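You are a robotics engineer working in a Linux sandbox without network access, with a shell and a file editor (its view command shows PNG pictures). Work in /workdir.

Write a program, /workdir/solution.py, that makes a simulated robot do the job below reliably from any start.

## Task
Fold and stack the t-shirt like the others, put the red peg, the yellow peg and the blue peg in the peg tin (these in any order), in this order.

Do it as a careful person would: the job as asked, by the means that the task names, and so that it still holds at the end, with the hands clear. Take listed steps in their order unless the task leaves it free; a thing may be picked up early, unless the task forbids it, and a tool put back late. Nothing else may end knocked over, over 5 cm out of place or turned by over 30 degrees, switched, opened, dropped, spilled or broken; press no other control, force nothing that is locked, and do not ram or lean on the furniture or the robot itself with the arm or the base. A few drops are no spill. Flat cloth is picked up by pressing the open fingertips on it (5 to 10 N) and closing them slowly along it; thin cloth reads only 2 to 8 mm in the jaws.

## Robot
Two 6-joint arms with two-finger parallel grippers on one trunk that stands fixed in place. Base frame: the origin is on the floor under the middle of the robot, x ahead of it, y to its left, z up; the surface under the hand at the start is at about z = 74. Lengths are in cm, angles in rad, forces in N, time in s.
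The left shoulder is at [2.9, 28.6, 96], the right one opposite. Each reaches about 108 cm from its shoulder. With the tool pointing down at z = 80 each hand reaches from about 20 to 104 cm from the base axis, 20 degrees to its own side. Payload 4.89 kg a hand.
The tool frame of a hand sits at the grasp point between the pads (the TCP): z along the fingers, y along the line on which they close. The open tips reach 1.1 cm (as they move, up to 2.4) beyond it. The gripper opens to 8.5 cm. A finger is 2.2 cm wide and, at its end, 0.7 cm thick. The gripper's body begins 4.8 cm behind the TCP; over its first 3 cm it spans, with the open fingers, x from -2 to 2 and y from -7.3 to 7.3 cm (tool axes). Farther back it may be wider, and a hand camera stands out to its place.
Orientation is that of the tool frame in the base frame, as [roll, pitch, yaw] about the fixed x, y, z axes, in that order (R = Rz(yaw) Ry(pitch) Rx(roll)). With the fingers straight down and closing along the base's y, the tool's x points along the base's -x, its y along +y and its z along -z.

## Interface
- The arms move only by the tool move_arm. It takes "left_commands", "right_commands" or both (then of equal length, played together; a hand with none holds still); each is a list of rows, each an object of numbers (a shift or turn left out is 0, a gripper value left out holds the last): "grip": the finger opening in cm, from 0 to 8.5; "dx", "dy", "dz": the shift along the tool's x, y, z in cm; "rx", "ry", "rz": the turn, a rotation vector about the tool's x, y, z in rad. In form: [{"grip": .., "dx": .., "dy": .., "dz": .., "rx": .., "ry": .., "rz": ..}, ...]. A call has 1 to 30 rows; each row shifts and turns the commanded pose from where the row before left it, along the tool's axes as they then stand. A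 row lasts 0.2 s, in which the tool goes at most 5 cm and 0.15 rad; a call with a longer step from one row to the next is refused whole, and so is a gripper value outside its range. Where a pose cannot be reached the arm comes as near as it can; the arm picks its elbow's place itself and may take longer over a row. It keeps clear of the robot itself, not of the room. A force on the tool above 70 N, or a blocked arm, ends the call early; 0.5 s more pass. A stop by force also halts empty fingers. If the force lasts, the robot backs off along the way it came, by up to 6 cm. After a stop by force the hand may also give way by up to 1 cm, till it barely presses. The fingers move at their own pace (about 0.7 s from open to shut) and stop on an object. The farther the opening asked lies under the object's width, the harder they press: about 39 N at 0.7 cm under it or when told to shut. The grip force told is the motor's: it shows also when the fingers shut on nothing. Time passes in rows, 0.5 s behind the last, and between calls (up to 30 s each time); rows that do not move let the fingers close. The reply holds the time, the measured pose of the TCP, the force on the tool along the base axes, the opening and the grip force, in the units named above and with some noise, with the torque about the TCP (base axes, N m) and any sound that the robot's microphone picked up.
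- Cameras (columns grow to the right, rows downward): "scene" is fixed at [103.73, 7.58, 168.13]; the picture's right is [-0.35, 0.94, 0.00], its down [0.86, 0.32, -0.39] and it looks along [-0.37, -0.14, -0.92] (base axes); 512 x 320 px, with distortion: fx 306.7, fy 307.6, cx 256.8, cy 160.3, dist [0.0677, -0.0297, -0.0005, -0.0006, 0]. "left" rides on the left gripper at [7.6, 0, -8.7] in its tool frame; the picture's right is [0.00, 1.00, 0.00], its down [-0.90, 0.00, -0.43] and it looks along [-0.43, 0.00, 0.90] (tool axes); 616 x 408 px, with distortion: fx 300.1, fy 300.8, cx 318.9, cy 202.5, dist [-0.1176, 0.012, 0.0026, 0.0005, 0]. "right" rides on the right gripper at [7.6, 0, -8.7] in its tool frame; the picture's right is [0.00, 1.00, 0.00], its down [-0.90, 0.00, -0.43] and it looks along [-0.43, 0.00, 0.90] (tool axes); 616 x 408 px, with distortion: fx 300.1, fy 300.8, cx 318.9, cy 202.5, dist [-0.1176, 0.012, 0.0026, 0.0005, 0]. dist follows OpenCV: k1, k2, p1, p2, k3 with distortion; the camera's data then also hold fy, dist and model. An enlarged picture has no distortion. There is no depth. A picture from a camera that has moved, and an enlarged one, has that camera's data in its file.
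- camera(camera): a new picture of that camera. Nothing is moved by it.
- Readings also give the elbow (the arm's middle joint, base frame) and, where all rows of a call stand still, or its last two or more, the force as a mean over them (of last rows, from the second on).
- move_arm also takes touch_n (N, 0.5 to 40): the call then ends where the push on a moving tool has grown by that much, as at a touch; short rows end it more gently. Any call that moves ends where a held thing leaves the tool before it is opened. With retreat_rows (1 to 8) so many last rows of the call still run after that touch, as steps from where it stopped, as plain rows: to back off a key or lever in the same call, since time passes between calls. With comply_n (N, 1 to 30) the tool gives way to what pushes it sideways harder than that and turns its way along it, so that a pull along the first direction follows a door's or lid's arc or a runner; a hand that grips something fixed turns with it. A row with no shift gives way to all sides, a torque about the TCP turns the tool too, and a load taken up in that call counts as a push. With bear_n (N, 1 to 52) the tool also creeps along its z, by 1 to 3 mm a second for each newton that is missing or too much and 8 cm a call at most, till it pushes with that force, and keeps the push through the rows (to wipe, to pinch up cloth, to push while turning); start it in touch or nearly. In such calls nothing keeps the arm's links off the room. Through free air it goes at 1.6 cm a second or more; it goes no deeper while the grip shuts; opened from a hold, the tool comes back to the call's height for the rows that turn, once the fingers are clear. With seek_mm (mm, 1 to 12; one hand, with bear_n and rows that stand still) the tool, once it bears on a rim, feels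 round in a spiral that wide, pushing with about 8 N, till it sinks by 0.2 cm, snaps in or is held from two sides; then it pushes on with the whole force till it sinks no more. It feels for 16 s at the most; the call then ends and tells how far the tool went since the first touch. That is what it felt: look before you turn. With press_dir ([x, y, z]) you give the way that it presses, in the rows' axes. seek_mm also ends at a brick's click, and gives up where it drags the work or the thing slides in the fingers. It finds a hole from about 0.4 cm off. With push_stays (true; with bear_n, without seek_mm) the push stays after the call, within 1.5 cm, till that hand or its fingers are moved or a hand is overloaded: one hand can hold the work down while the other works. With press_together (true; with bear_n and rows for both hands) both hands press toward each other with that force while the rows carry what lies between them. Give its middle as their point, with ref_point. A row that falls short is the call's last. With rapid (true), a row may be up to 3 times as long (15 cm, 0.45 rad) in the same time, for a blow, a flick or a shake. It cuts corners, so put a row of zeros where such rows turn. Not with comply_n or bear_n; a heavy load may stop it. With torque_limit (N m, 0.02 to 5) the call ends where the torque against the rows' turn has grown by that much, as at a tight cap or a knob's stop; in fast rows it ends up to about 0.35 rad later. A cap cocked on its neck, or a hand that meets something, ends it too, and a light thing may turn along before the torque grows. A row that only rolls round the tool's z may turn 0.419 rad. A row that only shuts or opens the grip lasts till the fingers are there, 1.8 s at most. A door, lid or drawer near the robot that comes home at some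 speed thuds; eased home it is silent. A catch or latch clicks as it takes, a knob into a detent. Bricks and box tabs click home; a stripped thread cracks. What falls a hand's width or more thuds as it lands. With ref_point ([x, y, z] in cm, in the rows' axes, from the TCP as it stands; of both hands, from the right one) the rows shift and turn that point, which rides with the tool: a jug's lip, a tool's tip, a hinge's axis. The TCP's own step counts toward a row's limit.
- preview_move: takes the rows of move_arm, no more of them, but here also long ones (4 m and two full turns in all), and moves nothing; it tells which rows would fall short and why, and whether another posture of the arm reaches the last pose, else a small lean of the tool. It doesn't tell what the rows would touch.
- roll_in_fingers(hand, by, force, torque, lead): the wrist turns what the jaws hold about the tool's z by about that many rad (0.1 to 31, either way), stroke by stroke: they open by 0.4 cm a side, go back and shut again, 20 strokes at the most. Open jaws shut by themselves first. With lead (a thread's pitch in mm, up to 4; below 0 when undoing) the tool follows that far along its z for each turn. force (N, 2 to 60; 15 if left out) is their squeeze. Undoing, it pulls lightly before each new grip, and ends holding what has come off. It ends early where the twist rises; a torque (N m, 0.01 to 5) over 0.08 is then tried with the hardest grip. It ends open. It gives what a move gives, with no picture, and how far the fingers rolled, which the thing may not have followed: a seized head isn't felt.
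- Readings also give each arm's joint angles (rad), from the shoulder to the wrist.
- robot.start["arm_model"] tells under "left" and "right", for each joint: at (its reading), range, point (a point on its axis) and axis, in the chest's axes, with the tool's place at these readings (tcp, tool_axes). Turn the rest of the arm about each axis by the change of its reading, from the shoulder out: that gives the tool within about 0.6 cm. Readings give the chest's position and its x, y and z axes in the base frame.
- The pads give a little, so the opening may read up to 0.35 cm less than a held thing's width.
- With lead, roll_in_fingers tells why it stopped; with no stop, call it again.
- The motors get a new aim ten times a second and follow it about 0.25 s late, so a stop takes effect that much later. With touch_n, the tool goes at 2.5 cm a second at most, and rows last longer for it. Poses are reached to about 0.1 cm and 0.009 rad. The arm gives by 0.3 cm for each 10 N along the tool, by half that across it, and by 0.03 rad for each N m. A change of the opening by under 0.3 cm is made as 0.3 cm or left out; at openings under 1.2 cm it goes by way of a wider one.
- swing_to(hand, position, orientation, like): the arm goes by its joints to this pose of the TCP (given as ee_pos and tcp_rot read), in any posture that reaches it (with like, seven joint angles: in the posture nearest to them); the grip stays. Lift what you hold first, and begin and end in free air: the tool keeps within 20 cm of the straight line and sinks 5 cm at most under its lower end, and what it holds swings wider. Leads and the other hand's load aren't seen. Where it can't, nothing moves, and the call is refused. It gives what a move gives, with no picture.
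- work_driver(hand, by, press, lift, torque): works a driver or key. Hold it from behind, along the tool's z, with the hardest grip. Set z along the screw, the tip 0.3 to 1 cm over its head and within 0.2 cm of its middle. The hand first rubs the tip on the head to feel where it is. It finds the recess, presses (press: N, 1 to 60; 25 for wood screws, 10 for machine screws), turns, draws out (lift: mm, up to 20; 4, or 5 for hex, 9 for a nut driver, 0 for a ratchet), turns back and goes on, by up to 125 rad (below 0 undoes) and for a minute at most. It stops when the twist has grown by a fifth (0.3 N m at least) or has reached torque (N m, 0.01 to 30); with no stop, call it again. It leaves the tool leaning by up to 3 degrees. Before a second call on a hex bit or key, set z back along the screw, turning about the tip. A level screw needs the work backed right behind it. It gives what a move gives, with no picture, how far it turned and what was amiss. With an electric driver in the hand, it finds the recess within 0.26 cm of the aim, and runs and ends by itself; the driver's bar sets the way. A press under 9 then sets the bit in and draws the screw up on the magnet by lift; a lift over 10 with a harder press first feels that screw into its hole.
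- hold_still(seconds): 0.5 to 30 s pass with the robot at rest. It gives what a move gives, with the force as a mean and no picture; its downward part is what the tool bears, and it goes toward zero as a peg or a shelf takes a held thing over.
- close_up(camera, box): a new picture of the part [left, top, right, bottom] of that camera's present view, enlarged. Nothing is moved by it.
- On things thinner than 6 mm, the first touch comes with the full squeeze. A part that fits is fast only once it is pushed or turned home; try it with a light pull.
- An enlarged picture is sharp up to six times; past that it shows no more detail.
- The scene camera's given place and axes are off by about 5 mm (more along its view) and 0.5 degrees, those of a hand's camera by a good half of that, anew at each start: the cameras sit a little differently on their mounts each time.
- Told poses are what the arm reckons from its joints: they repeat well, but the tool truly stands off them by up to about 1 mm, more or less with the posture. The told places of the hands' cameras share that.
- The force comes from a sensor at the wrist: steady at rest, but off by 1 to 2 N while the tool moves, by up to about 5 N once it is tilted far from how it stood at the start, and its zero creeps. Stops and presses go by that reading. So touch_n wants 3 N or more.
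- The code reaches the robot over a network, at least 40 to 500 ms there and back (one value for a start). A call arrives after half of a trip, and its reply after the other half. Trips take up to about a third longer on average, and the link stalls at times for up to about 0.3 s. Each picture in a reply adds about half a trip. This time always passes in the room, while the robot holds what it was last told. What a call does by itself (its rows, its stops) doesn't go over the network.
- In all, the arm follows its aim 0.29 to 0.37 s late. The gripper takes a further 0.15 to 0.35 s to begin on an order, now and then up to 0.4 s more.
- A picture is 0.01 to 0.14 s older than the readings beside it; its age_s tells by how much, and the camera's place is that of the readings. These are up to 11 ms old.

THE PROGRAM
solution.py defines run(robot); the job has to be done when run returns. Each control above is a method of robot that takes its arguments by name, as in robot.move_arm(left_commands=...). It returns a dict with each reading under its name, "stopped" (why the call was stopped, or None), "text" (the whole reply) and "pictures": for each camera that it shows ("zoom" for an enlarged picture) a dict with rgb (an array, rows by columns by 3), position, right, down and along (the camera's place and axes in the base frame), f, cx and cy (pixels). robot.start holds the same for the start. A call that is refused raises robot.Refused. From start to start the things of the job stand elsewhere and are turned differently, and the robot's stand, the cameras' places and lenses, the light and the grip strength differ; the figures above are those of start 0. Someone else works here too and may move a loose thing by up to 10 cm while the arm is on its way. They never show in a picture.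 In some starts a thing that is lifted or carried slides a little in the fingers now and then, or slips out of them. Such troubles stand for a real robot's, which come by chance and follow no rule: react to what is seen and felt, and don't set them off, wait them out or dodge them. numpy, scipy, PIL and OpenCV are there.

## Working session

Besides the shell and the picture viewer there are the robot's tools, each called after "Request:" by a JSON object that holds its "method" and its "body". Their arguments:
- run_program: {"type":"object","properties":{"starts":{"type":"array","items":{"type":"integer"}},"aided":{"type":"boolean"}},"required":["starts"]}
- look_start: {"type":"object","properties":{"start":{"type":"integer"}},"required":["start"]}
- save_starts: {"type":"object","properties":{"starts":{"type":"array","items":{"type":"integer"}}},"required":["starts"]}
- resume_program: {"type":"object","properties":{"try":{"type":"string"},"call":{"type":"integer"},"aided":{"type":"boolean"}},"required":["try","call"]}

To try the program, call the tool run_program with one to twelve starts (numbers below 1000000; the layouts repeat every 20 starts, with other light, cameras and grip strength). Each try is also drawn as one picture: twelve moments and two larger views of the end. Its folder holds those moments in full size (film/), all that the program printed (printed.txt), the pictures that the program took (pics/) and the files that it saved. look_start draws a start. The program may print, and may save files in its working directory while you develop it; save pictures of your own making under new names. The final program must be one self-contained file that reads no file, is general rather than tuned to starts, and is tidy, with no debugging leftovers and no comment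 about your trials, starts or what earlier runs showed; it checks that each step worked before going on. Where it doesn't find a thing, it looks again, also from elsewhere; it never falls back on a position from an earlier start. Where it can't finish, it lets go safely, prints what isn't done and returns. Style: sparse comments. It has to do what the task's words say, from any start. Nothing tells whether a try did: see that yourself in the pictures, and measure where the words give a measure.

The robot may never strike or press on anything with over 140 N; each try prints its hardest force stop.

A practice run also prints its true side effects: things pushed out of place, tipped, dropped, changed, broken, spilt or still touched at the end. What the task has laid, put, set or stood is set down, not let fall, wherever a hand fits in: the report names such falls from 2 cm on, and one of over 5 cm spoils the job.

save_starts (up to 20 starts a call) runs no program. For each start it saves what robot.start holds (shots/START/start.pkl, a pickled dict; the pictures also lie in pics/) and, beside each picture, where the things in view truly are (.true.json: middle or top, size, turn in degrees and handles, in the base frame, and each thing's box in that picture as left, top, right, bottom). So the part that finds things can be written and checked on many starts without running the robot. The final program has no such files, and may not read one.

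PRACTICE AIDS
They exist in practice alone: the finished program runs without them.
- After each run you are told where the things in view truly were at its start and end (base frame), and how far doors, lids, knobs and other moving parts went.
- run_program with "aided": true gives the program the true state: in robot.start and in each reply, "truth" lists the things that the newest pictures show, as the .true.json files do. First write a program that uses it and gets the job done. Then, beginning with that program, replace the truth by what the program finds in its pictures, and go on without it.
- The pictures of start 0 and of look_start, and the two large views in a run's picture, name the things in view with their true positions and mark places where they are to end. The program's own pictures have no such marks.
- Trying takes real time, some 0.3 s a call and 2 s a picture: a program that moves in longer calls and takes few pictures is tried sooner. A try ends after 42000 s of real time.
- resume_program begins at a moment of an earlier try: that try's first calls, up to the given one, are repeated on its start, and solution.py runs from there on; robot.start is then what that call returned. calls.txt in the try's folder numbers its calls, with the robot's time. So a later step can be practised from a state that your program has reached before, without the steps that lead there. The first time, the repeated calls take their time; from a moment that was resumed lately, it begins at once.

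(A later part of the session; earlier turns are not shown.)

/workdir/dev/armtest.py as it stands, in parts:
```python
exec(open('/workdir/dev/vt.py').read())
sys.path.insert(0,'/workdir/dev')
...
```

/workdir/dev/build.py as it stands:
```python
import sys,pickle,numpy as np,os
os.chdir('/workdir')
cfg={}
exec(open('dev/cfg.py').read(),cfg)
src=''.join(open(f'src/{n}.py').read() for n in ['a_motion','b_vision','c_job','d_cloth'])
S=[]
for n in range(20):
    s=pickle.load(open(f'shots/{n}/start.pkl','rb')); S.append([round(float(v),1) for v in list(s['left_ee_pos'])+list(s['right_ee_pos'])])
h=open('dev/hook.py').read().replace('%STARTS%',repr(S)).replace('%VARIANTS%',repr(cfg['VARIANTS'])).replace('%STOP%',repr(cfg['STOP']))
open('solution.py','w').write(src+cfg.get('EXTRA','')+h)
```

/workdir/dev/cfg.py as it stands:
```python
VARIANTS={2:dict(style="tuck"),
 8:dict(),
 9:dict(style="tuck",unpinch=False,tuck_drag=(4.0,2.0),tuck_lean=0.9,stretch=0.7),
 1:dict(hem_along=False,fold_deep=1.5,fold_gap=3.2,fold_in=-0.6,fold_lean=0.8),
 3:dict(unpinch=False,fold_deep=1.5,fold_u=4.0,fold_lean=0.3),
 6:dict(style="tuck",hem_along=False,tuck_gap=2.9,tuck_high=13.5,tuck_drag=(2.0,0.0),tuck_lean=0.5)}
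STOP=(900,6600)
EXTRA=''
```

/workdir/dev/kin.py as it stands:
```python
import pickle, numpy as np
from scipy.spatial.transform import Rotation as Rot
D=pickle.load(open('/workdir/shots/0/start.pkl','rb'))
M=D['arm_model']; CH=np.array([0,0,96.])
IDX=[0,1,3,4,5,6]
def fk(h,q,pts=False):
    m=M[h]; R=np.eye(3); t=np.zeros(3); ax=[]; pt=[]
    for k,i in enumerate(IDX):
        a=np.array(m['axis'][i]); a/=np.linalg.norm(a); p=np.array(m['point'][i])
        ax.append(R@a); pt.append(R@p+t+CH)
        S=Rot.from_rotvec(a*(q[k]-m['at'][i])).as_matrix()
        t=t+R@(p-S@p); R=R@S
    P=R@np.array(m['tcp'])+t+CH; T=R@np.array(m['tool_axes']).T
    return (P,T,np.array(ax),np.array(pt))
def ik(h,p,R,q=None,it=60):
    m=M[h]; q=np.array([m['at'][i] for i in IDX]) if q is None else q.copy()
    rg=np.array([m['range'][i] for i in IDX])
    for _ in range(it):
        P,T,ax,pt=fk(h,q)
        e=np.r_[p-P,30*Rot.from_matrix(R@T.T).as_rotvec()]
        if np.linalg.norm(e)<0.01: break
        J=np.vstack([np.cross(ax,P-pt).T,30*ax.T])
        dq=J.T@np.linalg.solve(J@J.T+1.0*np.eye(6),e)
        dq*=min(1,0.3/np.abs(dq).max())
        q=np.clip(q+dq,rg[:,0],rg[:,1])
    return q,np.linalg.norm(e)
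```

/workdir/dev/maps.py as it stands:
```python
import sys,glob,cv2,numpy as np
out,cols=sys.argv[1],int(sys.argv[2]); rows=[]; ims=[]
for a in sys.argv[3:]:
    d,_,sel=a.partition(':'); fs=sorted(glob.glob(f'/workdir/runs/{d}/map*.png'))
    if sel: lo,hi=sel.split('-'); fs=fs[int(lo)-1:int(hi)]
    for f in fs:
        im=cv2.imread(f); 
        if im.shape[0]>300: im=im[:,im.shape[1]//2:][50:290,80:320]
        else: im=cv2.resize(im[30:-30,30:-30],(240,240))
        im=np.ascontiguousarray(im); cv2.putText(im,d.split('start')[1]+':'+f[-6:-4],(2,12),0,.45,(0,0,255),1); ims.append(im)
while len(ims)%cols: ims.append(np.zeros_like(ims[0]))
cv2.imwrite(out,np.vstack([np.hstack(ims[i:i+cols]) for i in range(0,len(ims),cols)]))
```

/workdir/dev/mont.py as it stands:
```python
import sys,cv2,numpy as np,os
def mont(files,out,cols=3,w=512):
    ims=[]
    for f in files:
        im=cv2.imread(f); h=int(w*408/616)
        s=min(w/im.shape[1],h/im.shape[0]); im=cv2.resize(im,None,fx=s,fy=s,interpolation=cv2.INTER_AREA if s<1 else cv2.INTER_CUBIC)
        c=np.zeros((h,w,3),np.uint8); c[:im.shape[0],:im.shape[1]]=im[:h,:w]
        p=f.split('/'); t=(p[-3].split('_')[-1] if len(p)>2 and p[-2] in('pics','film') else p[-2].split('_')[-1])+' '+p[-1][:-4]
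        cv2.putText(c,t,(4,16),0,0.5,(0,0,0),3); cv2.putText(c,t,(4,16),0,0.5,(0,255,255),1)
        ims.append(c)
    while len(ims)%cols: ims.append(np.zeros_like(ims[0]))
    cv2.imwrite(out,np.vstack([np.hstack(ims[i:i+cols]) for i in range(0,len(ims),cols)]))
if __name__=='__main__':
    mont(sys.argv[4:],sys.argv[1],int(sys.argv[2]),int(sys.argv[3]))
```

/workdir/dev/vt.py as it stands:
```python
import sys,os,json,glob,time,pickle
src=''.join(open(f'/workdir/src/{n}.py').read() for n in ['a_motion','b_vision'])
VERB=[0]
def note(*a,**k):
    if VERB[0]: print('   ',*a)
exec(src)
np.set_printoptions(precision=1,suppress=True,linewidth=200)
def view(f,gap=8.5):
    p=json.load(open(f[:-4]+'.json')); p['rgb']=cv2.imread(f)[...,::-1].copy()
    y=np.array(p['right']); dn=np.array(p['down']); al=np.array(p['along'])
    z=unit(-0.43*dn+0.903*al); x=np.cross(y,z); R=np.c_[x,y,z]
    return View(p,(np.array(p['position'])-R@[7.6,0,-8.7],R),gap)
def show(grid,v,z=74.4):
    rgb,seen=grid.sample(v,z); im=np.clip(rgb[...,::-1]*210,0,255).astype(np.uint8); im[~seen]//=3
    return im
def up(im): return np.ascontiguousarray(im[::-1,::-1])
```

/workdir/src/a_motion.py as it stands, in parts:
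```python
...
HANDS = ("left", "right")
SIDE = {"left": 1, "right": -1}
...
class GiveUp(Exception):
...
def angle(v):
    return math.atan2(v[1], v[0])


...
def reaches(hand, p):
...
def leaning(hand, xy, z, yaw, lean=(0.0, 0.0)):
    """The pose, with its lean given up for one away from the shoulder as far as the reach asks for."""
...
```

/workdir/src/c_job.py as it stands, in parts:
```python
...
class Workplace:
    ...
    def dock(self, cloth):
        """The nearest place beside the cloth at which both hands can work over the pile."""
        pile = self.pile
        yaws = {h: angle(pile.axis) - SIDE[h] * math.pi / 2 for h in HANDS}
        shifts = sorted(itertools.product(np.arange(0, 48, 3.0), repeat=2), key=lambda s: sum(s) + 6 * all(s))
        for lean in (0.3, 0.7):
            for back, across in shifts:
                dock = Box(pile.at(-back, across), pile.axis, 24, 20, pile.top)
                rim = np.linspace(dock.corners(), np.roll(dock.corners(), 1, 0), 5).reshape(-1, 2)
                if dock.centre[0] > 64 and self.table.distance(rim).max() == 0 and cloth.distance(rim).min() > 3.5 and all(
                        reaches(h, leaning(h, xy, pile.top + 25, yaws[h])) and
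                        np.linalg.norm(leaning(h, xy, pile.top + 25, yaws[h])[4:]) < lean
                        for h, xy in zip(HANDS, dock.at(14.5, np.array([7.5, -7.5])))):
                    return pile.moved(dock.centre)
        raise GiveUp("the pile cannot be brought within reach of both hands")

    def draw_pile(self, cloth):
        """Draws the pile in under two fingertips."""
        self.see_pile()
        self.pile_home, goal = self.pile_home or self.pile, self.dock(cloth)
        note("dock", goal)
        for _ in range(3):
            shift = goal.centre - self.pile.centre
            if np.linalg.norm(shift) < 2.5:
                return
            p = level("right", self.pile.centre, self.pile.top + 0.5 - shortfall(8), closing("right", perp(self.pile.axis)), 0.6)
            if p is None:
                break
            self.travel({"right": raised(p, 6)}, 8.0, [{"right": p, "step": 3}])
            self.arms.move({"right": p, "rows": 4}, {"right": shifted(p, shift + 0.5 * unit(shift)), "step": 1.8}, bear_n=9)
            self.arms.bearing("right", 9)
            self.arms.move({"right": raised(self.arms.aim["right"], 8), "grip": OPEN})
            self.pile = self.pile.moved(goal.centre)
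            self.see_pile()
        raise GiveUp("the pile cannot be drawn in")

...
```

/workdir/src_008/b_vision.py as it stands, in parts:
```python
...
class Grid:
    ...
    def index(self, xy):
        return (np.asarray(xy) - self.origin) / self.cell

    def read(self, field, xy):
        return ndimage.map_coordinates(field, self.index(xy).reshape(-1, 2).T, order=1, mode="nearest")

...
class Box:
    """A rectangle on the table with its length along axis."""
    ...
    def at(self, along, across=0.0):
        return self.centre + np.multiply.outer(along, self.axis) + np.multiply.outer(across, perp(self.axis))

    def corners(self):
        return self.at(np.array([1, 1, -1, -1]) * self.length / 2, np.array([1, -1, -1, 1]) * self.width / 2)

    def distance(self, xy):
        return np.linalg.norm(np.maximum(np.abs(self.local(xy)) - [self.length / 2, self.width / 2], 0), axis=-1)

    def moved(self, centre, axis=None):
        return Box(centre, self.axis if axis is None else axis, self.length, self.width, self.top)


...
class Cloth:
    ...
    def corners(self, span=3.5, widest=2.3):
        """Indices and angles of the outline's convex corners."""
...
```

```bash
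cd /workdir; python3 - <<'E'
s=open('src/c_job.py').read()
a=s.index("        yaws = {h: angle(pile.axis) - SIDE[h]"); b=s.index("    def draw_pile")
s=s[:a]+'''        best = (np.inf, None)
        for back, across in itertools.product(np.arange(0, 48, 3.0), repeat=2):
            dock = Box(pile.at(-back, across), pile.axis, 24, 20)
            rim = np.linspace(dock.corners(), np.roll(dock.corners(), 1, 0), 5).reshape(-1, 2)
            cost = back + across + 6 * (back * across > 0) + 3 * max(66 - dock.centre[0], 0)
            if cost < best[0] and self.table.distance(rim).max() == 0 and cloth.distance(rim).min() > 3.5:
                poses = {h: leaning(h, dock.at(14.5, 7.5 * SIDE[h]), pile.top + 25, angle(pile.axis) - SIDE[h] * math.pi / 2)
                         for h in HANDS}
                cost += 80 * max(0.25, *(np.linalg.norm(p[4:]) for p in poses.values()))
                if cost < best[0] and all(reaches(h, p) for h, p in poses.items()):
                    best = (cost, pile.moved(dock.centre))
        if best[1] is None:
            raise GiveUp("the pile cannot be brought within reach of both hands")
        return best[1]

'''+s[b:]
open('src/c_job.py','w').write(s)
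E
python3 dev/build.py; python3 dev/mock.py 2 8 9 1 3 6 18 14 0| grep -v missed | cut -c1-290
```

```text
call 129 stage 7 arms 13 apart
call 130 stage 11 arms 13 apart
call 138 stage 11 right err 0.0 dq 0.60 [ 84.8 -39.  110.4] [-0.1  0.8  0.6  1.4  1.6 -0.2]
start 2 t 317 cloth 139 stage 11 pile [ 0.1 -0. ] dock shift [-12.  15.] park tin [98.5 27. ] 2.69 park peg red left [78.5 34. ] 4.36 park peg blue left [80.5 43. ] 4.2 dock Box(68.6,-27.0 27deg 21.8x17.
call 132 stage 10 arms 12 apart
call 133 stage 11 arms 12 apart
start 8 t 296 cloth 150 stage 11 pile [ 0.1 -0.1] dock shift [0. 9.] park peg red left [69.5 34.5] 3.97 park peg yellow left [54.5 34.5] 3 park peg blue left [75.5 43.5] 4.4 dock Box(70.8,-28.4 35deg 21.9x17.
call 138 stage 7 right err 0.0 dq 0.25 [ 57.  -30.9  82.4] [-0.1  0.6  2.5  3.9  1.5 -1.7]
start 9 t 337 cloth 141 stage 11 pile [ 0.1 -0. ] dock shift [-9. 36.] park tin [95.5 26. ] 1.50 park peg red left [59.5 30. ] 1.95 park peg yellow left [46.5 30. ] 1 park peg blue left [72.5 30. ] 1.9 dock Box(68.0,-23.4 3deg 21.8x17.8
call 140 stage 10 right err 0.0 dq 0.24 [ 51.  -31.3  82.4] [ 0.1  0.6  2.6  3.9  1.9 -1.2]
call 147 stage 11 right err 0.0 dq 0.22 [ 44.6 -34.2  76.1] [-0.1  0.5  2.7  3.5  1.7  0.2]
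call 149 stage 11 right err 0.0 dq 0.68 [ 85.9 -49.1 110.4] [-0.3  0.8  0.5  1.3  1.6 -0.2]
start 1 t 333 cloth 190 stage 11 pile [ 0.1 -0.1] dock shift [-24.   9.] park peg red left [68.5 33. ] 4.27 park peg yellow left [53.5 33. ] 4 dock Box(64.6,-28.6 -20deg 21.9x17
call 89 stage 5 arms 12 apart
call 90 stage 5 arms 12 apart
call 140 stage 10 right err 0.0 dq 0.25 [ 55.6 -36.3  82.4] [-0.4  0.6  2.6  3.9  1.1 -2. ]
start 3 t 329 cloth 184 stage 11 pile [ 0.1 -0. ] dock shift [-24.  27.] park peg yellow left [58.5 33. ] 3 park peg blue left [93.5 22. ] 1.9 dock Box(65.2,-26.7 14deg 21.8x17.
start 6 t 307 cloth 138 stage 11 pile [0.1 0.1] dock shift [-0. 12.] park tin [87. 29.] 2.64 park peg red left [54. 32.] 3.95 park peg yellow left [58. 40.] 2.9 dock Box(69.1,-25.7 -9deg 21.9x17.
call 141 stage 11 right err 0.0 dq 0.23 [ 47.6 -30.8  76.1] [0.1 0.5 2.5 3.4 1.8 0.4]
call 143 stage 11 right err 0.0 dq 0.62 [ 89.6 -50.7 110.2] [-0.3  0.9  0.4  1.4  1.6 -0.2]
start 18 t 328 cloth 153 stage 11 pile [ 0.2 -0.1] dock shift [-33.   6.] park tin [99.5 24.5] 2.25 park peg red left [64.5 32.5] 4.45 park peg yellow left [89.5 39.5] 2 dock Box(67.9,-26.7 -24deg 21.9x17
call 144 stage 10 right err 0.0 dq 0.24 [ 53.2 -31.5  82.4] [ 0.1  0.6  2.5  3.9  1.9 -1.3]
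call 151 stage 11 right err 0.0 dq 0.20 [ 44.  -43.2  76.1] [-0.4  0.5  2.7  3.6  1.5 -0.1]
start 14 t 349 cloth 153 stage 11 pile [0.2 0.1] dock shift [-15.  18.] park tin [92.5 19.5] 2.49 park peg red left [74.5 30.5] 1.95 park peg yellow left [53.5 30.5] 1 park peg blue left [86.5 31.5] 0.9 dock Box(66.4,-28.4 -18deg 21.9x17
call 132 stage 10 right err 0.0 dq 0.26 [ 55.9 -31.2  82.4] [-0.1  0.6  2.5  3.9  1.4 -1.7]
start 0 t 312 cloth 153 stage 11 pile [ 0. -0.] dock shift [ 0. 30.] park peg red right [ 93. -19.] 3.9 park peg yellow right [65. 30.] 1. park peg blue right [ 92. -28.] 4. dock Box(66.4,-23.2 6deg 21.8x17.9
```

Request:
{"method": "run_program", "body": {"starts": [2,8,9,1,3,6], "aided": true}}

```text
start 2: the program ran to its end; ended at 388 s after 193 calls; force stops 0; side effects: none; picture: runs/013_start2/film.png
truly, at the start (base frame, cm): green t-shirt middle [78.3, -19.5, 77.0], its own corners (two of the hem, then the upper outer ends) [[74.7, -18.7, 74.1], [75.0, -12.8, 74.2], [73.6, -16.8, 76.3], [81.7, -19.1, 74.1]], the middle of its top edge [81.0, -12.8, 74.3], 21% lying open; red peg middle [71.5, 31.1, 74.8], turned 85.0 degrees; tin top [94.5, 14.5, 74.4], turned -126.0 degrees; yellow peg middle [67.8, 41.4, 74.8], turned 78.0 degrees; blue peg middle [77.5, 17.3, 74.8], turned 61.0 degrees
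truly, at the end (base frame, cm): green t-shirt middle [83.9, -38.5, 79.6], its own corners (two of the hem, then the upper outer ends) [[84.9, -27.1, 76.8], [90.0, -44.3, 78.3], [90.1, -35.9, 78.5], [87.7, -35.7, 78.7]], the middle of its top edge [94.6, -33.3, 78.2], 33% lying open; red peg middle [92.5, 11.2, 75.2], turned 145.0 degrees; tin top [94.5, 14.2, 74.4], turned -125.0 degrees; yellow peg middle [95.7, 16.7, 75.2], turned 145.0 degrees; blue peg middle [94.2, 13.9, 75.2], turned -35.0 degrees

start 8: the program ran to its end; ended at 356 s after 158 calls; force stops 0; side effects: wl tee is still touched; picture: runs/013_start8/film.png
truly, at the start (base frame, cm): green t-shirt middle [82.3, -10.5, 77.0], its own corners (two of the hem, then the upper outer ends) [[78.9, -9.1, 74.1], [80.2, -3.4, 74.2], [78.1, -7.0, 76.3], [85.7, -10.7, 74.1]], the middle of its top edge [86.1, -4.3, 74.3], 21% lying open; red peg middle [69.8, 29.8, 74.8], turned 1.0 degrees; tin top [92.7, 31.8, 74.4], turned -70.0 degrees; yellow peg middle [63.0, 17.6, 74.8], turned 104.0 degrees; blue peg middle [75.6, 20.2, 74.8], turned -18.0 degrees
truly, at the end (base frame, cm): green t-shirt middle [68.3, 1.0, 74.8], its own corners (two of the hem, then the upper outer ends) [[83.3, 12.9, 74.8], [80.1, -8.9, 74.7], [82.3, -10.2, 74.4], [50.0, 16.4, 75.0]], the middle of its top edge [56.7, -7.0, 74.3], 54% lying open; red peg middle [69.0, 35.0, 74.8], turned -1.0 degrees; tin top [92.7, 31.8, 74.4], turned -70.0 degrees; yellow peg middle [54.8, 35.1, 74.8], turned -180.0 degrees; blue peg middle [79.0, 43.0, 74.8], turned -1.0 degrees; peg tin middle [92.7, 31.8, 76.2], turned -70.0 degrees; folded blue t-shirt middle [77.6, -38.1, 77.1], turned -56.0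 degrees; folded yellow t-shirt middle [78.7, -38.4, 75.0], turned -59.0 degrees
stopped by dev limit

start 9: the program ran to its end; ended at 454 s after 226 calls; force stops 0; side effects: none; picture: runs/013_start9/film.png
truly, at the start (base frame, cm): green t-shirt middle [83.2, -22.7, 77.0], its own corners (two of the hem, then the upper outer ends) [[79.5, -22.2, 74.1], [79.3, -16.3, 74.2], [78.2, -20.3, 76.3], [86.5, -22.0, 74.1]], the middle of its top edge [85.3, -15.8, 74.3], 21% lying open; red peg middle [59.0, 21.0, 74.8], turned 47.0 degrees; tin top [95.8, 9.2, 74.4], turned -90.0 degrees; yellow peg middle [55.0, -15.4, 74.8], turned 140.0 degrees; blue peg middle [70.3, 1.5, 74.8], turned -87.0 degrees
truly, at the end (base frame, cm): green t-shirt middle [76.0, -64.2, 79.2], its own corners (two of the hem, then the upper outer ends) [[81.8, -55.0, 74.8], [80.6, -75.0, 77.9], [82.5, -63.4, 79.3], [83.8, -59.2, 78.7]], the middle of its top edge [87.7, -64.3, 77.2], 34% lying open; red peg middle [94.9, 5.0, 75.2], turned 0.0 degrees; tin top [95.2, 8.7, 74.4], turned -90.0 degrees; yellow peg middle [94.8, 11.8, 75.2], turned 180.0 degrees; blue peg middle [94.9, 8.4, 75.2], turned 0.0 degrees

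start 1: the program ran to its end; ended at 339 s after 174 calls; force stops 0; side effects: none; picture: runs/013_start1/film.png
truly, at the start (base frame, cm): green t-shirt middle [82.7, -13.8, 77.0], its own corners (two of the hem, then the upper outer ends) [[79.1, -13.0, 74.1], [79.5, -7.1, 74.2], [78.0, -11.0, 76.3], [86.1, -13.5, 74.1]], the middle of its top edge [85.4, -7.2, 74.3], 21% lying open; red peg middle [86.4, 4.2, 74.8], turned 170.0 degrees; tin top [94.6, 19.6, 74.4], turned -79.0 degrees; yellow peg middle [57.9, 8.3, 74.8], turned 70.0 degrees; blue peg middle [83.1, 37.1, 74.8], turned -158.0 degrees; peg tin middle [94.6, 19.6, 76.2], turned -79.0 degrees
truly, at the end (base frame, cm): green t-shirt middle [85.8, -47.4, 79.6], its own corners (two of the hem, then the upper outer ends) [[93.0, -45.3, 78.7], [90.4, -55.0, 80.0], [91.5, -48.3, 79.7], [89.2, -52.3, 80.5]], the middle of its top edge [97.3, -49.6, 78.3], 29% lying open; red peg middle [95.0, 15.9, 75.2], turned -169.0 degrees; tin top [94.7, 19.4, 74.4], turned -79.0 degrees; yellow peg middle [94.1, 22.1, 75.2], turned -171.0 degrees; blue peg middle [94.4, 19.0, 75.2], turned -171.0 degrees

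start 3: the program ran to its end; ended at 426 s after 208 calls; force stops 0; side effects: none; picture: runs/013_start3/film.png
truly, at the start (base frame, cm): green t-shirt middle [90.2, -12.9, 77.0], its own corners (two of the hem, then the upper outer ends) [[86.6, -13.0, 74.1], [85.5, -7.2, 74.2], [85.0, -11.3, 76.3], [93.5, -11.8, 74.1]], the middle of its top edge [91.3, -5.8, 74.3], 21% lying open; red peg middle [71.1, 34.0, 74.8], turned 71.0 degrees; tin top [82.3, 33.8, 74.4], turned -88.0 degrees; yellow peg middle [65.1, 13.7, 74.8], turned -141.0 degrees; blue peg middle [84.3, 10.2, 74.8], turned 168.0 degrees; peg tin middle [82.3, 33.8, 76.2], turned -88.0 degrees
truly, at the end (base frame, cm): green t-shirt middle [94.7, -48.7, 79.5], its own corners (two of the hem, then the upper outer ends) [[98.1, -37.4, 76.1], [103.1, -52.5, 79.2], [104.9, -54.4, 78.3], [98.8, -45.9, 78.6]], the middle of its top edge [105.8, -44.6, 78.3], 31% lying open; red peg middle [81.9, 29.0, 75.2], turned 179.0 degrees; tin top [82.6, 33.1, 74.4], turned -90.0 degrees; yellow peg middle [82.5, 36.5, 75.2], turned -179.0 degrees; blue peg middle [82.5, 32.8, 75.2], turned -180.0 degrees

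start 6: the program ran to its end; ended at 415 s after 218 calls; force stops 0; side effects: none; picture: runs/013_start6/film.png
truly, at the start (base frame, cm): green t-shirt middle [74.6, -11.4, 77.0], its own corners (two of the hem, then the upper outer ends) [[70.9, -11.1, 74.1], [70.4, -5.3, 74.2], [69.5, -9.3, 76.3], [77.9, -10.5, 74.1]], the middle of its top edge [76.3, -4.3, 74.3], 21% lying open; red peg middle [57.2, 23.0, 74.8], turned -47.0 degrees; tin top [85.3, 7.6, 74.4], turned -82.0 degrees; yellow peg middle [65.1, -0.4, 74.8], turned 16.0 degrees; blue peg middle [68.4, 35.0, 74.8], turned 32.0 degrees; folded blue t-shirt middle [67.3, -40.4, 77.1], turned -99.0 degrees; folded yellow t-shirt middle [68.2, -41.9, 75.0], turned -102.0 degrees
truly, at the end (base frame, cm): green t-shirt middle [66.2, -39.3, 79.6], its own corners (two of the hem, then the upper outer ends) [[73.3, -32.2, 79.5], [70.8, -50.7, 74.9], [71.3, -43.1, 79.1], [71.6, -37.9, 78.9]], the middle of its top edge [77.5, -40.2, 78.3], 32% lying open; red peg middle [86.0, 4.1, 75.2], turned 10.0 degrees; tin top [85.1, 7.4, 74.4], turned -80.0 degrees; yellow peg middle [84.5, 10.4, 75.2], turned 11.0 degrees; blue peg middle [85.2, 7.2, 75.2], turned 10.0 degrees; folded blue t-shirt middle [66.6, -39.2, 77.1], turned -100.0 degrees
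```

```bash
cd /workdir; for d in runs/013*; do echo == $d; grep -v "^  #\|^pinpoint\|^tin score\|^hem cand\|^pinch\|^inside\|^park\|^survey\|^pile top" $d/log.txt | cut -c1-250; grep "STOP\|TEXT" $d/log.txt | grep -v "changed by as much" | cut -c1-60,150-330; done; python3 dev/maps.py v/a.png 7 013_start2:5-11 013_start9:5-11 013_start6:5-11
```

```text
== runs/013_start1
layout 1 {hem_along:False fold_deep:1.50 fold_gap:3.20 fold_in:-0.60 fold_lean:0.80}
dock shift [-24.  12.]
cloth 296 0.00 [ 82.8 -12.9] map01
cloth 555 0.00 [62.9  4.5] map02
cloth 452 0.00 [64.  -2.4] map03
cloth 913 0.40 [59.5 -0. ] map04
span 47.00 True
cloth 1062 0.00 [59.8  0.4] map05
fit Box(77.3,-1.4 174deg 0.0x0.0 top 74.0) 7.47 40.56
cloth 1377 0.00 [62.6  0.5] map06
fit Box(83.2,-0.4 178deg 0.0x0.0 top 74.0) 1.05 60.00
cloth 1061 0.00 [63.   4.8] map07
folded side [ -1.7 -23.7] [41.6  8.9] [6.7 7.3 7.6 8.  8.3 8.4 8.5 8.6 8.6 8.7 8.8 8.9] [-16.3 -16.2 -16.2 -16.1 -16.  -15.9 -16.  -16.  -20.6 -22.  -23.7 -19.9]
cloth 725 0.00 [63.3 -0.4] map08
folded side [-2.2 -8.2] [41.5  9.8] [8.  8.3 8.6 9.  9.  9.1 9.5 9.6 9.4 9.5 9.8 9.6] [-7.8 -8.  -8.2 -8.1 -8.  -8.1 -8.1 -8.  -7.9 -7.8 -8.  -7.9]
strip Box(63.5,-0.6 179deg 43.7x18.0 top 74.0)
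cloth 375 0.00 [52.6 -0.3] map09
bundle Box(52.1,-0.3 -180deg 22.2x18.0 top 74.0)
dock Box(66.2,-26.3 -20deg 21.7x18.0 top 77.9)
stacked [-11.3  -9.5] [11.8 10.3] Box(66.4,-26.1 163deg 22.8x19.8 top 74.0) map10
stacked [-12.7  -8.7] [11.5 12.7] Box(86.6,-47.5 169deg 22.7x19.8 top 74.0) map11
== runs/013_start2
layout 2 {style:tuck}
dock shift [-12.  15.]
cloth 294 0.00 [ 78.1 -18.8] map01
cloth 478 0.00 [62.6  5.1] map02
cloth 581 0.00 [63.5 -3.1] map03
cloth 865 0.00 [58.4  0. ] map04
span 44.15 False
cloth 1076 0.00 [60.5  2.4] map05
fit Box(78.2,1.0 176deg 0.0x0.0 top 74.0) 6.80 41.25
cloth 1215 20.40 [61.8  1.2] map06
fit Box(41.7,1.4 -2deg 0.0x0.0 top 74.0) 1.45 33.19
cloth 941 15.80 [61.4 -0.8] map07
folded side [ -0.6 -18.9] [39.4 11.5] [10.8 10.9 10.  10.1 10.2 10.3 10.7 10.8 10.9 11.  11.4 11.5] [-11.2 -11.9 -12.  -12.4 -12.8 -12.9 -13.1 -14.  -15.9 -17.7 -18.9 -14.1]
cloth 670 13.80 [61.6  2.8] map08
folded side [-0.1 -9.9] [39.4  8.9] [8.2 8.5 7.4 7.5 7.9 7.7 8.1 8.5 8.3 8.4 8.5 8.6] [-9.1 -8.7 -8.1 -8.5 -8.6 -9.  -9.2 -9.3 -9.7 -9.9 -9.8 -9.6]
strip Box(61.5,2.6 -1deg 39.4x18.7 top 74.0)
dock Box(69.2,-26.8 27deg 21.4x17.7 top 78.0)
stacked [-10.7 -11.9] [11.8 11.1] Box(69.8,-26.9 116deg 22.9x22.6 top 74.0) map09
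stacked [-11.8 -10.9] [10.8 11.7] Box(84.7,-38.8 117deg 22.6x22.6 top 74.0) map10
== runs/013_start3
layout 3 {unpinch:False fold_deep:1.50 fold_u:4.00 fold_lean:0.30}
dock shift [-21.  27.]
cloth 285 0.00 [ 90.2 -12.3] map01
cloth 560 0.00 [69.2  3.6] map02
cloth 579 0.00 [71.4 -3.7] map03
cloth 847 0.10 [66.2 -0.7] map04
span 47.00 True
cloth 1052 0.00 [67.7  1.7] map05
fit Box(84.9,-0.2 174deg 0.0x0.0 top 74.0) 7.26 35.69
cloth 1358 0.00 [68.1  0.3] map06
fit Box(89.1,0.1 180deg 0.0x0.0 top 74.0) 1.82 53.94
cloth 1320 0.00 [68.2  0.2] map07
fit Box(89.0,0.1 -179deg 0.0x0.0 top 74.0) 1.55 38.25
cloth 1054 0.00 [68.3  3.5] map08
folded side [ -1.4 -23.5] [41.8 10.8] [ 7.8  8.   8.5  8.7  9.   8.9  9.2  9.1 10.1 10.1 10.3 10.8] [-14.2 -14.5 -14.7 -14.8 -14.8 -14.8 -14.8 -14.9 -20.2 -21.9 -23.5 -18.7]
cloth 704 0.00 [68.5 -0.9] map09
folded side [-1.4 -8.5] [41.6 10.8] [ 7.8  8.   8.5  8.7  9.   9.2  9.2  9.1 10.3 10.1 10.5 10.8] [-7.2 -6.5 -7.  -7.3 -7.5 -7.8 -7.8 -7.9 -7.9 -8.2 -8.5 -8.5]
strip Box(68.8,-0.8 -178deg 43.0x19.2 top 74.0)
cloth 381 0.00 [58.3 -1.2] map10
bundle Box(57.9,-1.5 180deg 21.8x19.5 top 74.0)
dock Box(67.7,-26.6 16deg 22.0x18.0 top 78.0)
stacked [-11.3 -10.3] [12.1 11.9] Box(68.1,-25.5 13deg 23.2x22.1 top 74.0) map11
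stacked [-12.   -9.3] [11.7 12.8] Box(95.4,-48.3 21deg 23.2x22.3 top 74.0) map12
== runs/013_start6
layout 6 {style:tuck hem_along:False tuck_gap:2.90 tuck_high:13.50 tuck_drag:(2.0, 0.0) tuck_lean:0.50}
dock shift [-0. 12.]
cloth 296 0.00 [ 74.4 -10.3] map01
cloth 530 0.00 [63.1  3.3] map02
cloth 553 0.00 [65.8 -3.3] map03
cloth 894 0.40 [58.9 -0.6] map04
span 44.67 False
cloth 1076 0.00 [61.1  1. ] map05
fit Box(78.9,0.5 179deg 0.0x0.0 top 74.0) 6.66 35.88
cloth 1294 18.80 [62.6 -0.1] map06
fit Box(42.7,0.4 -1deg 0.0x0.0 top 74.0) 1.03 63.25
cloth 984 22.80 [63.  -2.8] map07
folded side [  0.2 -22.9] [40.1 10.9] [ 9.9  9.5  9.3  9.6  9.6  9.6  9.9 10.  10.3 10.3 10.6 10.9] [-13.9 -13.8 -13.8 -13.5 -13.7 -13.6 -13.6 -17.8 -19.7 -22.2 -21.1 -15.3]
cloth 714 24.60 [62.7  0.9] map08
folded side [  0.2 -10. ] [39.9  9.6] [9.1 8.4 8.2 8.2 8.3 8.3 8.6 8.6 8.9 9.  9.3 9.6] [ -9.2  -9.6  -9.6  -9.6  -9.5  -9.7  -9.7  -9.6  -9.8  -9.8 -10.   -9.9]
strip Box(62.8,1.0 -0deg 39.5x19.5 top 74.0)
dock Box(66.8,-24.9 -9deg 21.4x17.8 top 78.0)
stacked [-10.7 -11.9] [11.8 11.3] Box(67.1,-25.8 85deg 22.9x22.5 top 74.0) map09
stacked [-11.6 -10.6] [10.8 12.1] Box(67.0,-39.5 81deg 22.7x22.4 top 74.0) map10
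  #49 t=92.4 r=55 move 14 {left:[60.0 40.0 76.9|0.00|0.00 0.e tool; the commanded pose is now the
== runs/013_start8
layout 8 {}
dock shift [-0.  9.]
cloth 292 0.00 [82.6 -9.6] map01
cloth 523 0.00 [62.6  6. ] map02
cloth 608 0.00 [65.2 -0.9] map03
span 47.00 True
cloth 911 0.90 [58.2  1.8] map04
span 43.63 False
cloth 1069 0.00 [61.1  2.6] map05
fit Box(78.6,1.8 178deg 0.0x0.0 top 74.0) 6.97 38.81
cloth 1350 0.00 [61.7  2.1] map06
fit Box(82.6,1.7 -179deg 0.0x0.0 top 74.0) 1.87 29.06
cloth 1254 0.00 [61.6  1.7] map07
fit Box(82.2,3.1 -175deg 0.0x0.0 top 74.0) 1.54 16.25
cloth 1228 0.00 [62.6  2.4] map08
cloth 615 0.00 [63.6  0.3] map09
cloth 499 0.00 [63.3  9.3] map10
span 38.56 False
cloth 580 0.00 [52.5  1.9] map11
span 28.61 False
cloth 934 5.70 [61.2  2.6] map12
fit Box(43.8,0.7 7deg 0.0x0.0 top 74.0) 5.57 0.00
cloth 764 0.00 [68.4  3.1] map13
fit Box(84.3,-2.8 155deg 0.0x0.0 top 74.0) 7.11 0.00
== runs/013_start9
layout 9 {style:tuck unpinch:False tuck_drag:(4.0, 2.0) tuck_lean:0.90 stretch:0.70}
dock shift [-9. 39.]
cloth 288 0.00 [ 82.7 -21.8] map01
cloth 524 0.00 [60.7  3.7] map02
cloth 503 0.00 [63.7 -3.3] map03
cloth 853 0.20 [58. -1.] map04
span 44.46 False
cloth 1031 0.00 [59.2  0.9] map05
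fit Box(76.2,-0.1 177deg 0.0x0.0 top 74.0) 8.01 34.75
cloth 1099 27.00 [59.9  0.4] map06
fit Box(40.7,-0.1 1deg 0.0x0.0 top 74.0) 1.90 7.12
cloth 895 22.20 [59.6  0.5] map07
folded side [  0.1 -13.7] [38.5 14.5] [13.6 12.  12.  12.2 12.1 12.1 12.1 12.  12.2 12.2 12.4 12.3] [-11.4 -10.7 -11.  -11.1 -11.1 -11.4 -11.7 -12.  -13.1 -13.3 -13.6 -10.9]
cloth 694 23.40 [59.4  2.5] map08
folded side [ -0.1 -11.9] [38.5 10.4] [10.4  7.6  7.6  7.8  8.   7.7  7.6  7.6  7.5  7.5  7.4  7.4] [-11.9 -11.4 -11.5 -11.3 -11.3 -11.1 -10.6 -10.4 -10.5 -10.5 -10.6 -10.6]
strip Box(60.1,2.9 -1deg 38.4x22.2 top 74.0)
dock Box(68.0,-24.3 4deg 21.3x17.5 top 78.0)
stacked [-10.8 -11.1] [13.1 11.6] Box(68.8,-24.7 7deg 23.7x22.7 top 74.0) map09
stacked [-11.9 -10.1] [12.1 12.6] Box(75.8,-64.8 10deg 23.6x22.7 top 74.0) map10
  #18 t=43.2 r=12 move 8 {left:[95.0 31.8 80.2|0.00|0.20 0.0tool; the commanded pose is now the 
  #30 t=63.8 r=9 move 5 {left:[89.7 25.5 80.2|-1.57|-0.00 0. tool; the commanded pose is now the 
```

```bash
cd /workdir; cat > dev/hi.py <<'E'
# high-contrast top-down views: hi.py out cols run:lo-hi ...   (index = n-th pair of hand pictures taken from above the site)
exec(open('/workdir/dev/vt.py').read())
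out,cols=sys.argv[1],int(sys.argv[2]); ims=[]
for a in sys.argv[3:]:
    d,_,sel=a.partition(':'); fs=sorted(glob.glob(f'/workdir/runs/{d}/map*.png'))
    if sel: lo,hi=sel.split('-'); fs=fs[int(lo)-1:int(hi)]
    for f in fs:
        im=cv2.imread(f)
        im=im[:,im.shape[1]//2:][60:280,90:310] if im.shape[0]>300 else im[50:-50,50:-50]
        im=cv2.resize(im,(250,250),interpolation=cv2.INTER_CUBIC).astype(float)
        g=im[...,1]; m=(g>1.25*im[...,2])&(g>1.2*im[...,0]); med=np.median(g[m]) if m.any() else 128
        im[m]=np.clip(((g[m]/med-1)*2.0+1)[:,None]*[90,160,90],0,255)
        im=np.ascontiguousarray(im.astype(np.uint8)); cv2.putText(im,d.split('start')[1]+':'+f[-6:-4],(2,12),0,.45,(0,0,255),1); ims.append(im)
    while len(ims)%cols and len(fs)>2: ims.append(np.zeros_like(ims[0]))
while len(ims)%cols: ims.append(np.zeros_like(ims[0]))
cv2.imwrite(out,np.vstack([np.hstack(ims[i:i+cols]) for i in range(0,len(ims),cols)]))
E
python3 dev/hi.py v/a.png 6 013_start1:5-10 013_start3:6-11 013_start8:5-10 013_start2:5-9 013_start6:5-9 013_start9:5-9
python3 dev/mont.py v/b.png 3 500 $(for n in 1 3 2 6 9; do ls runs/013_start$n/pics/*zoom.png | tail -1; done) $(ls runs/013_start1/pics/*zoom.png | tail -3 | head -1)
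```

```text
(no output)
```

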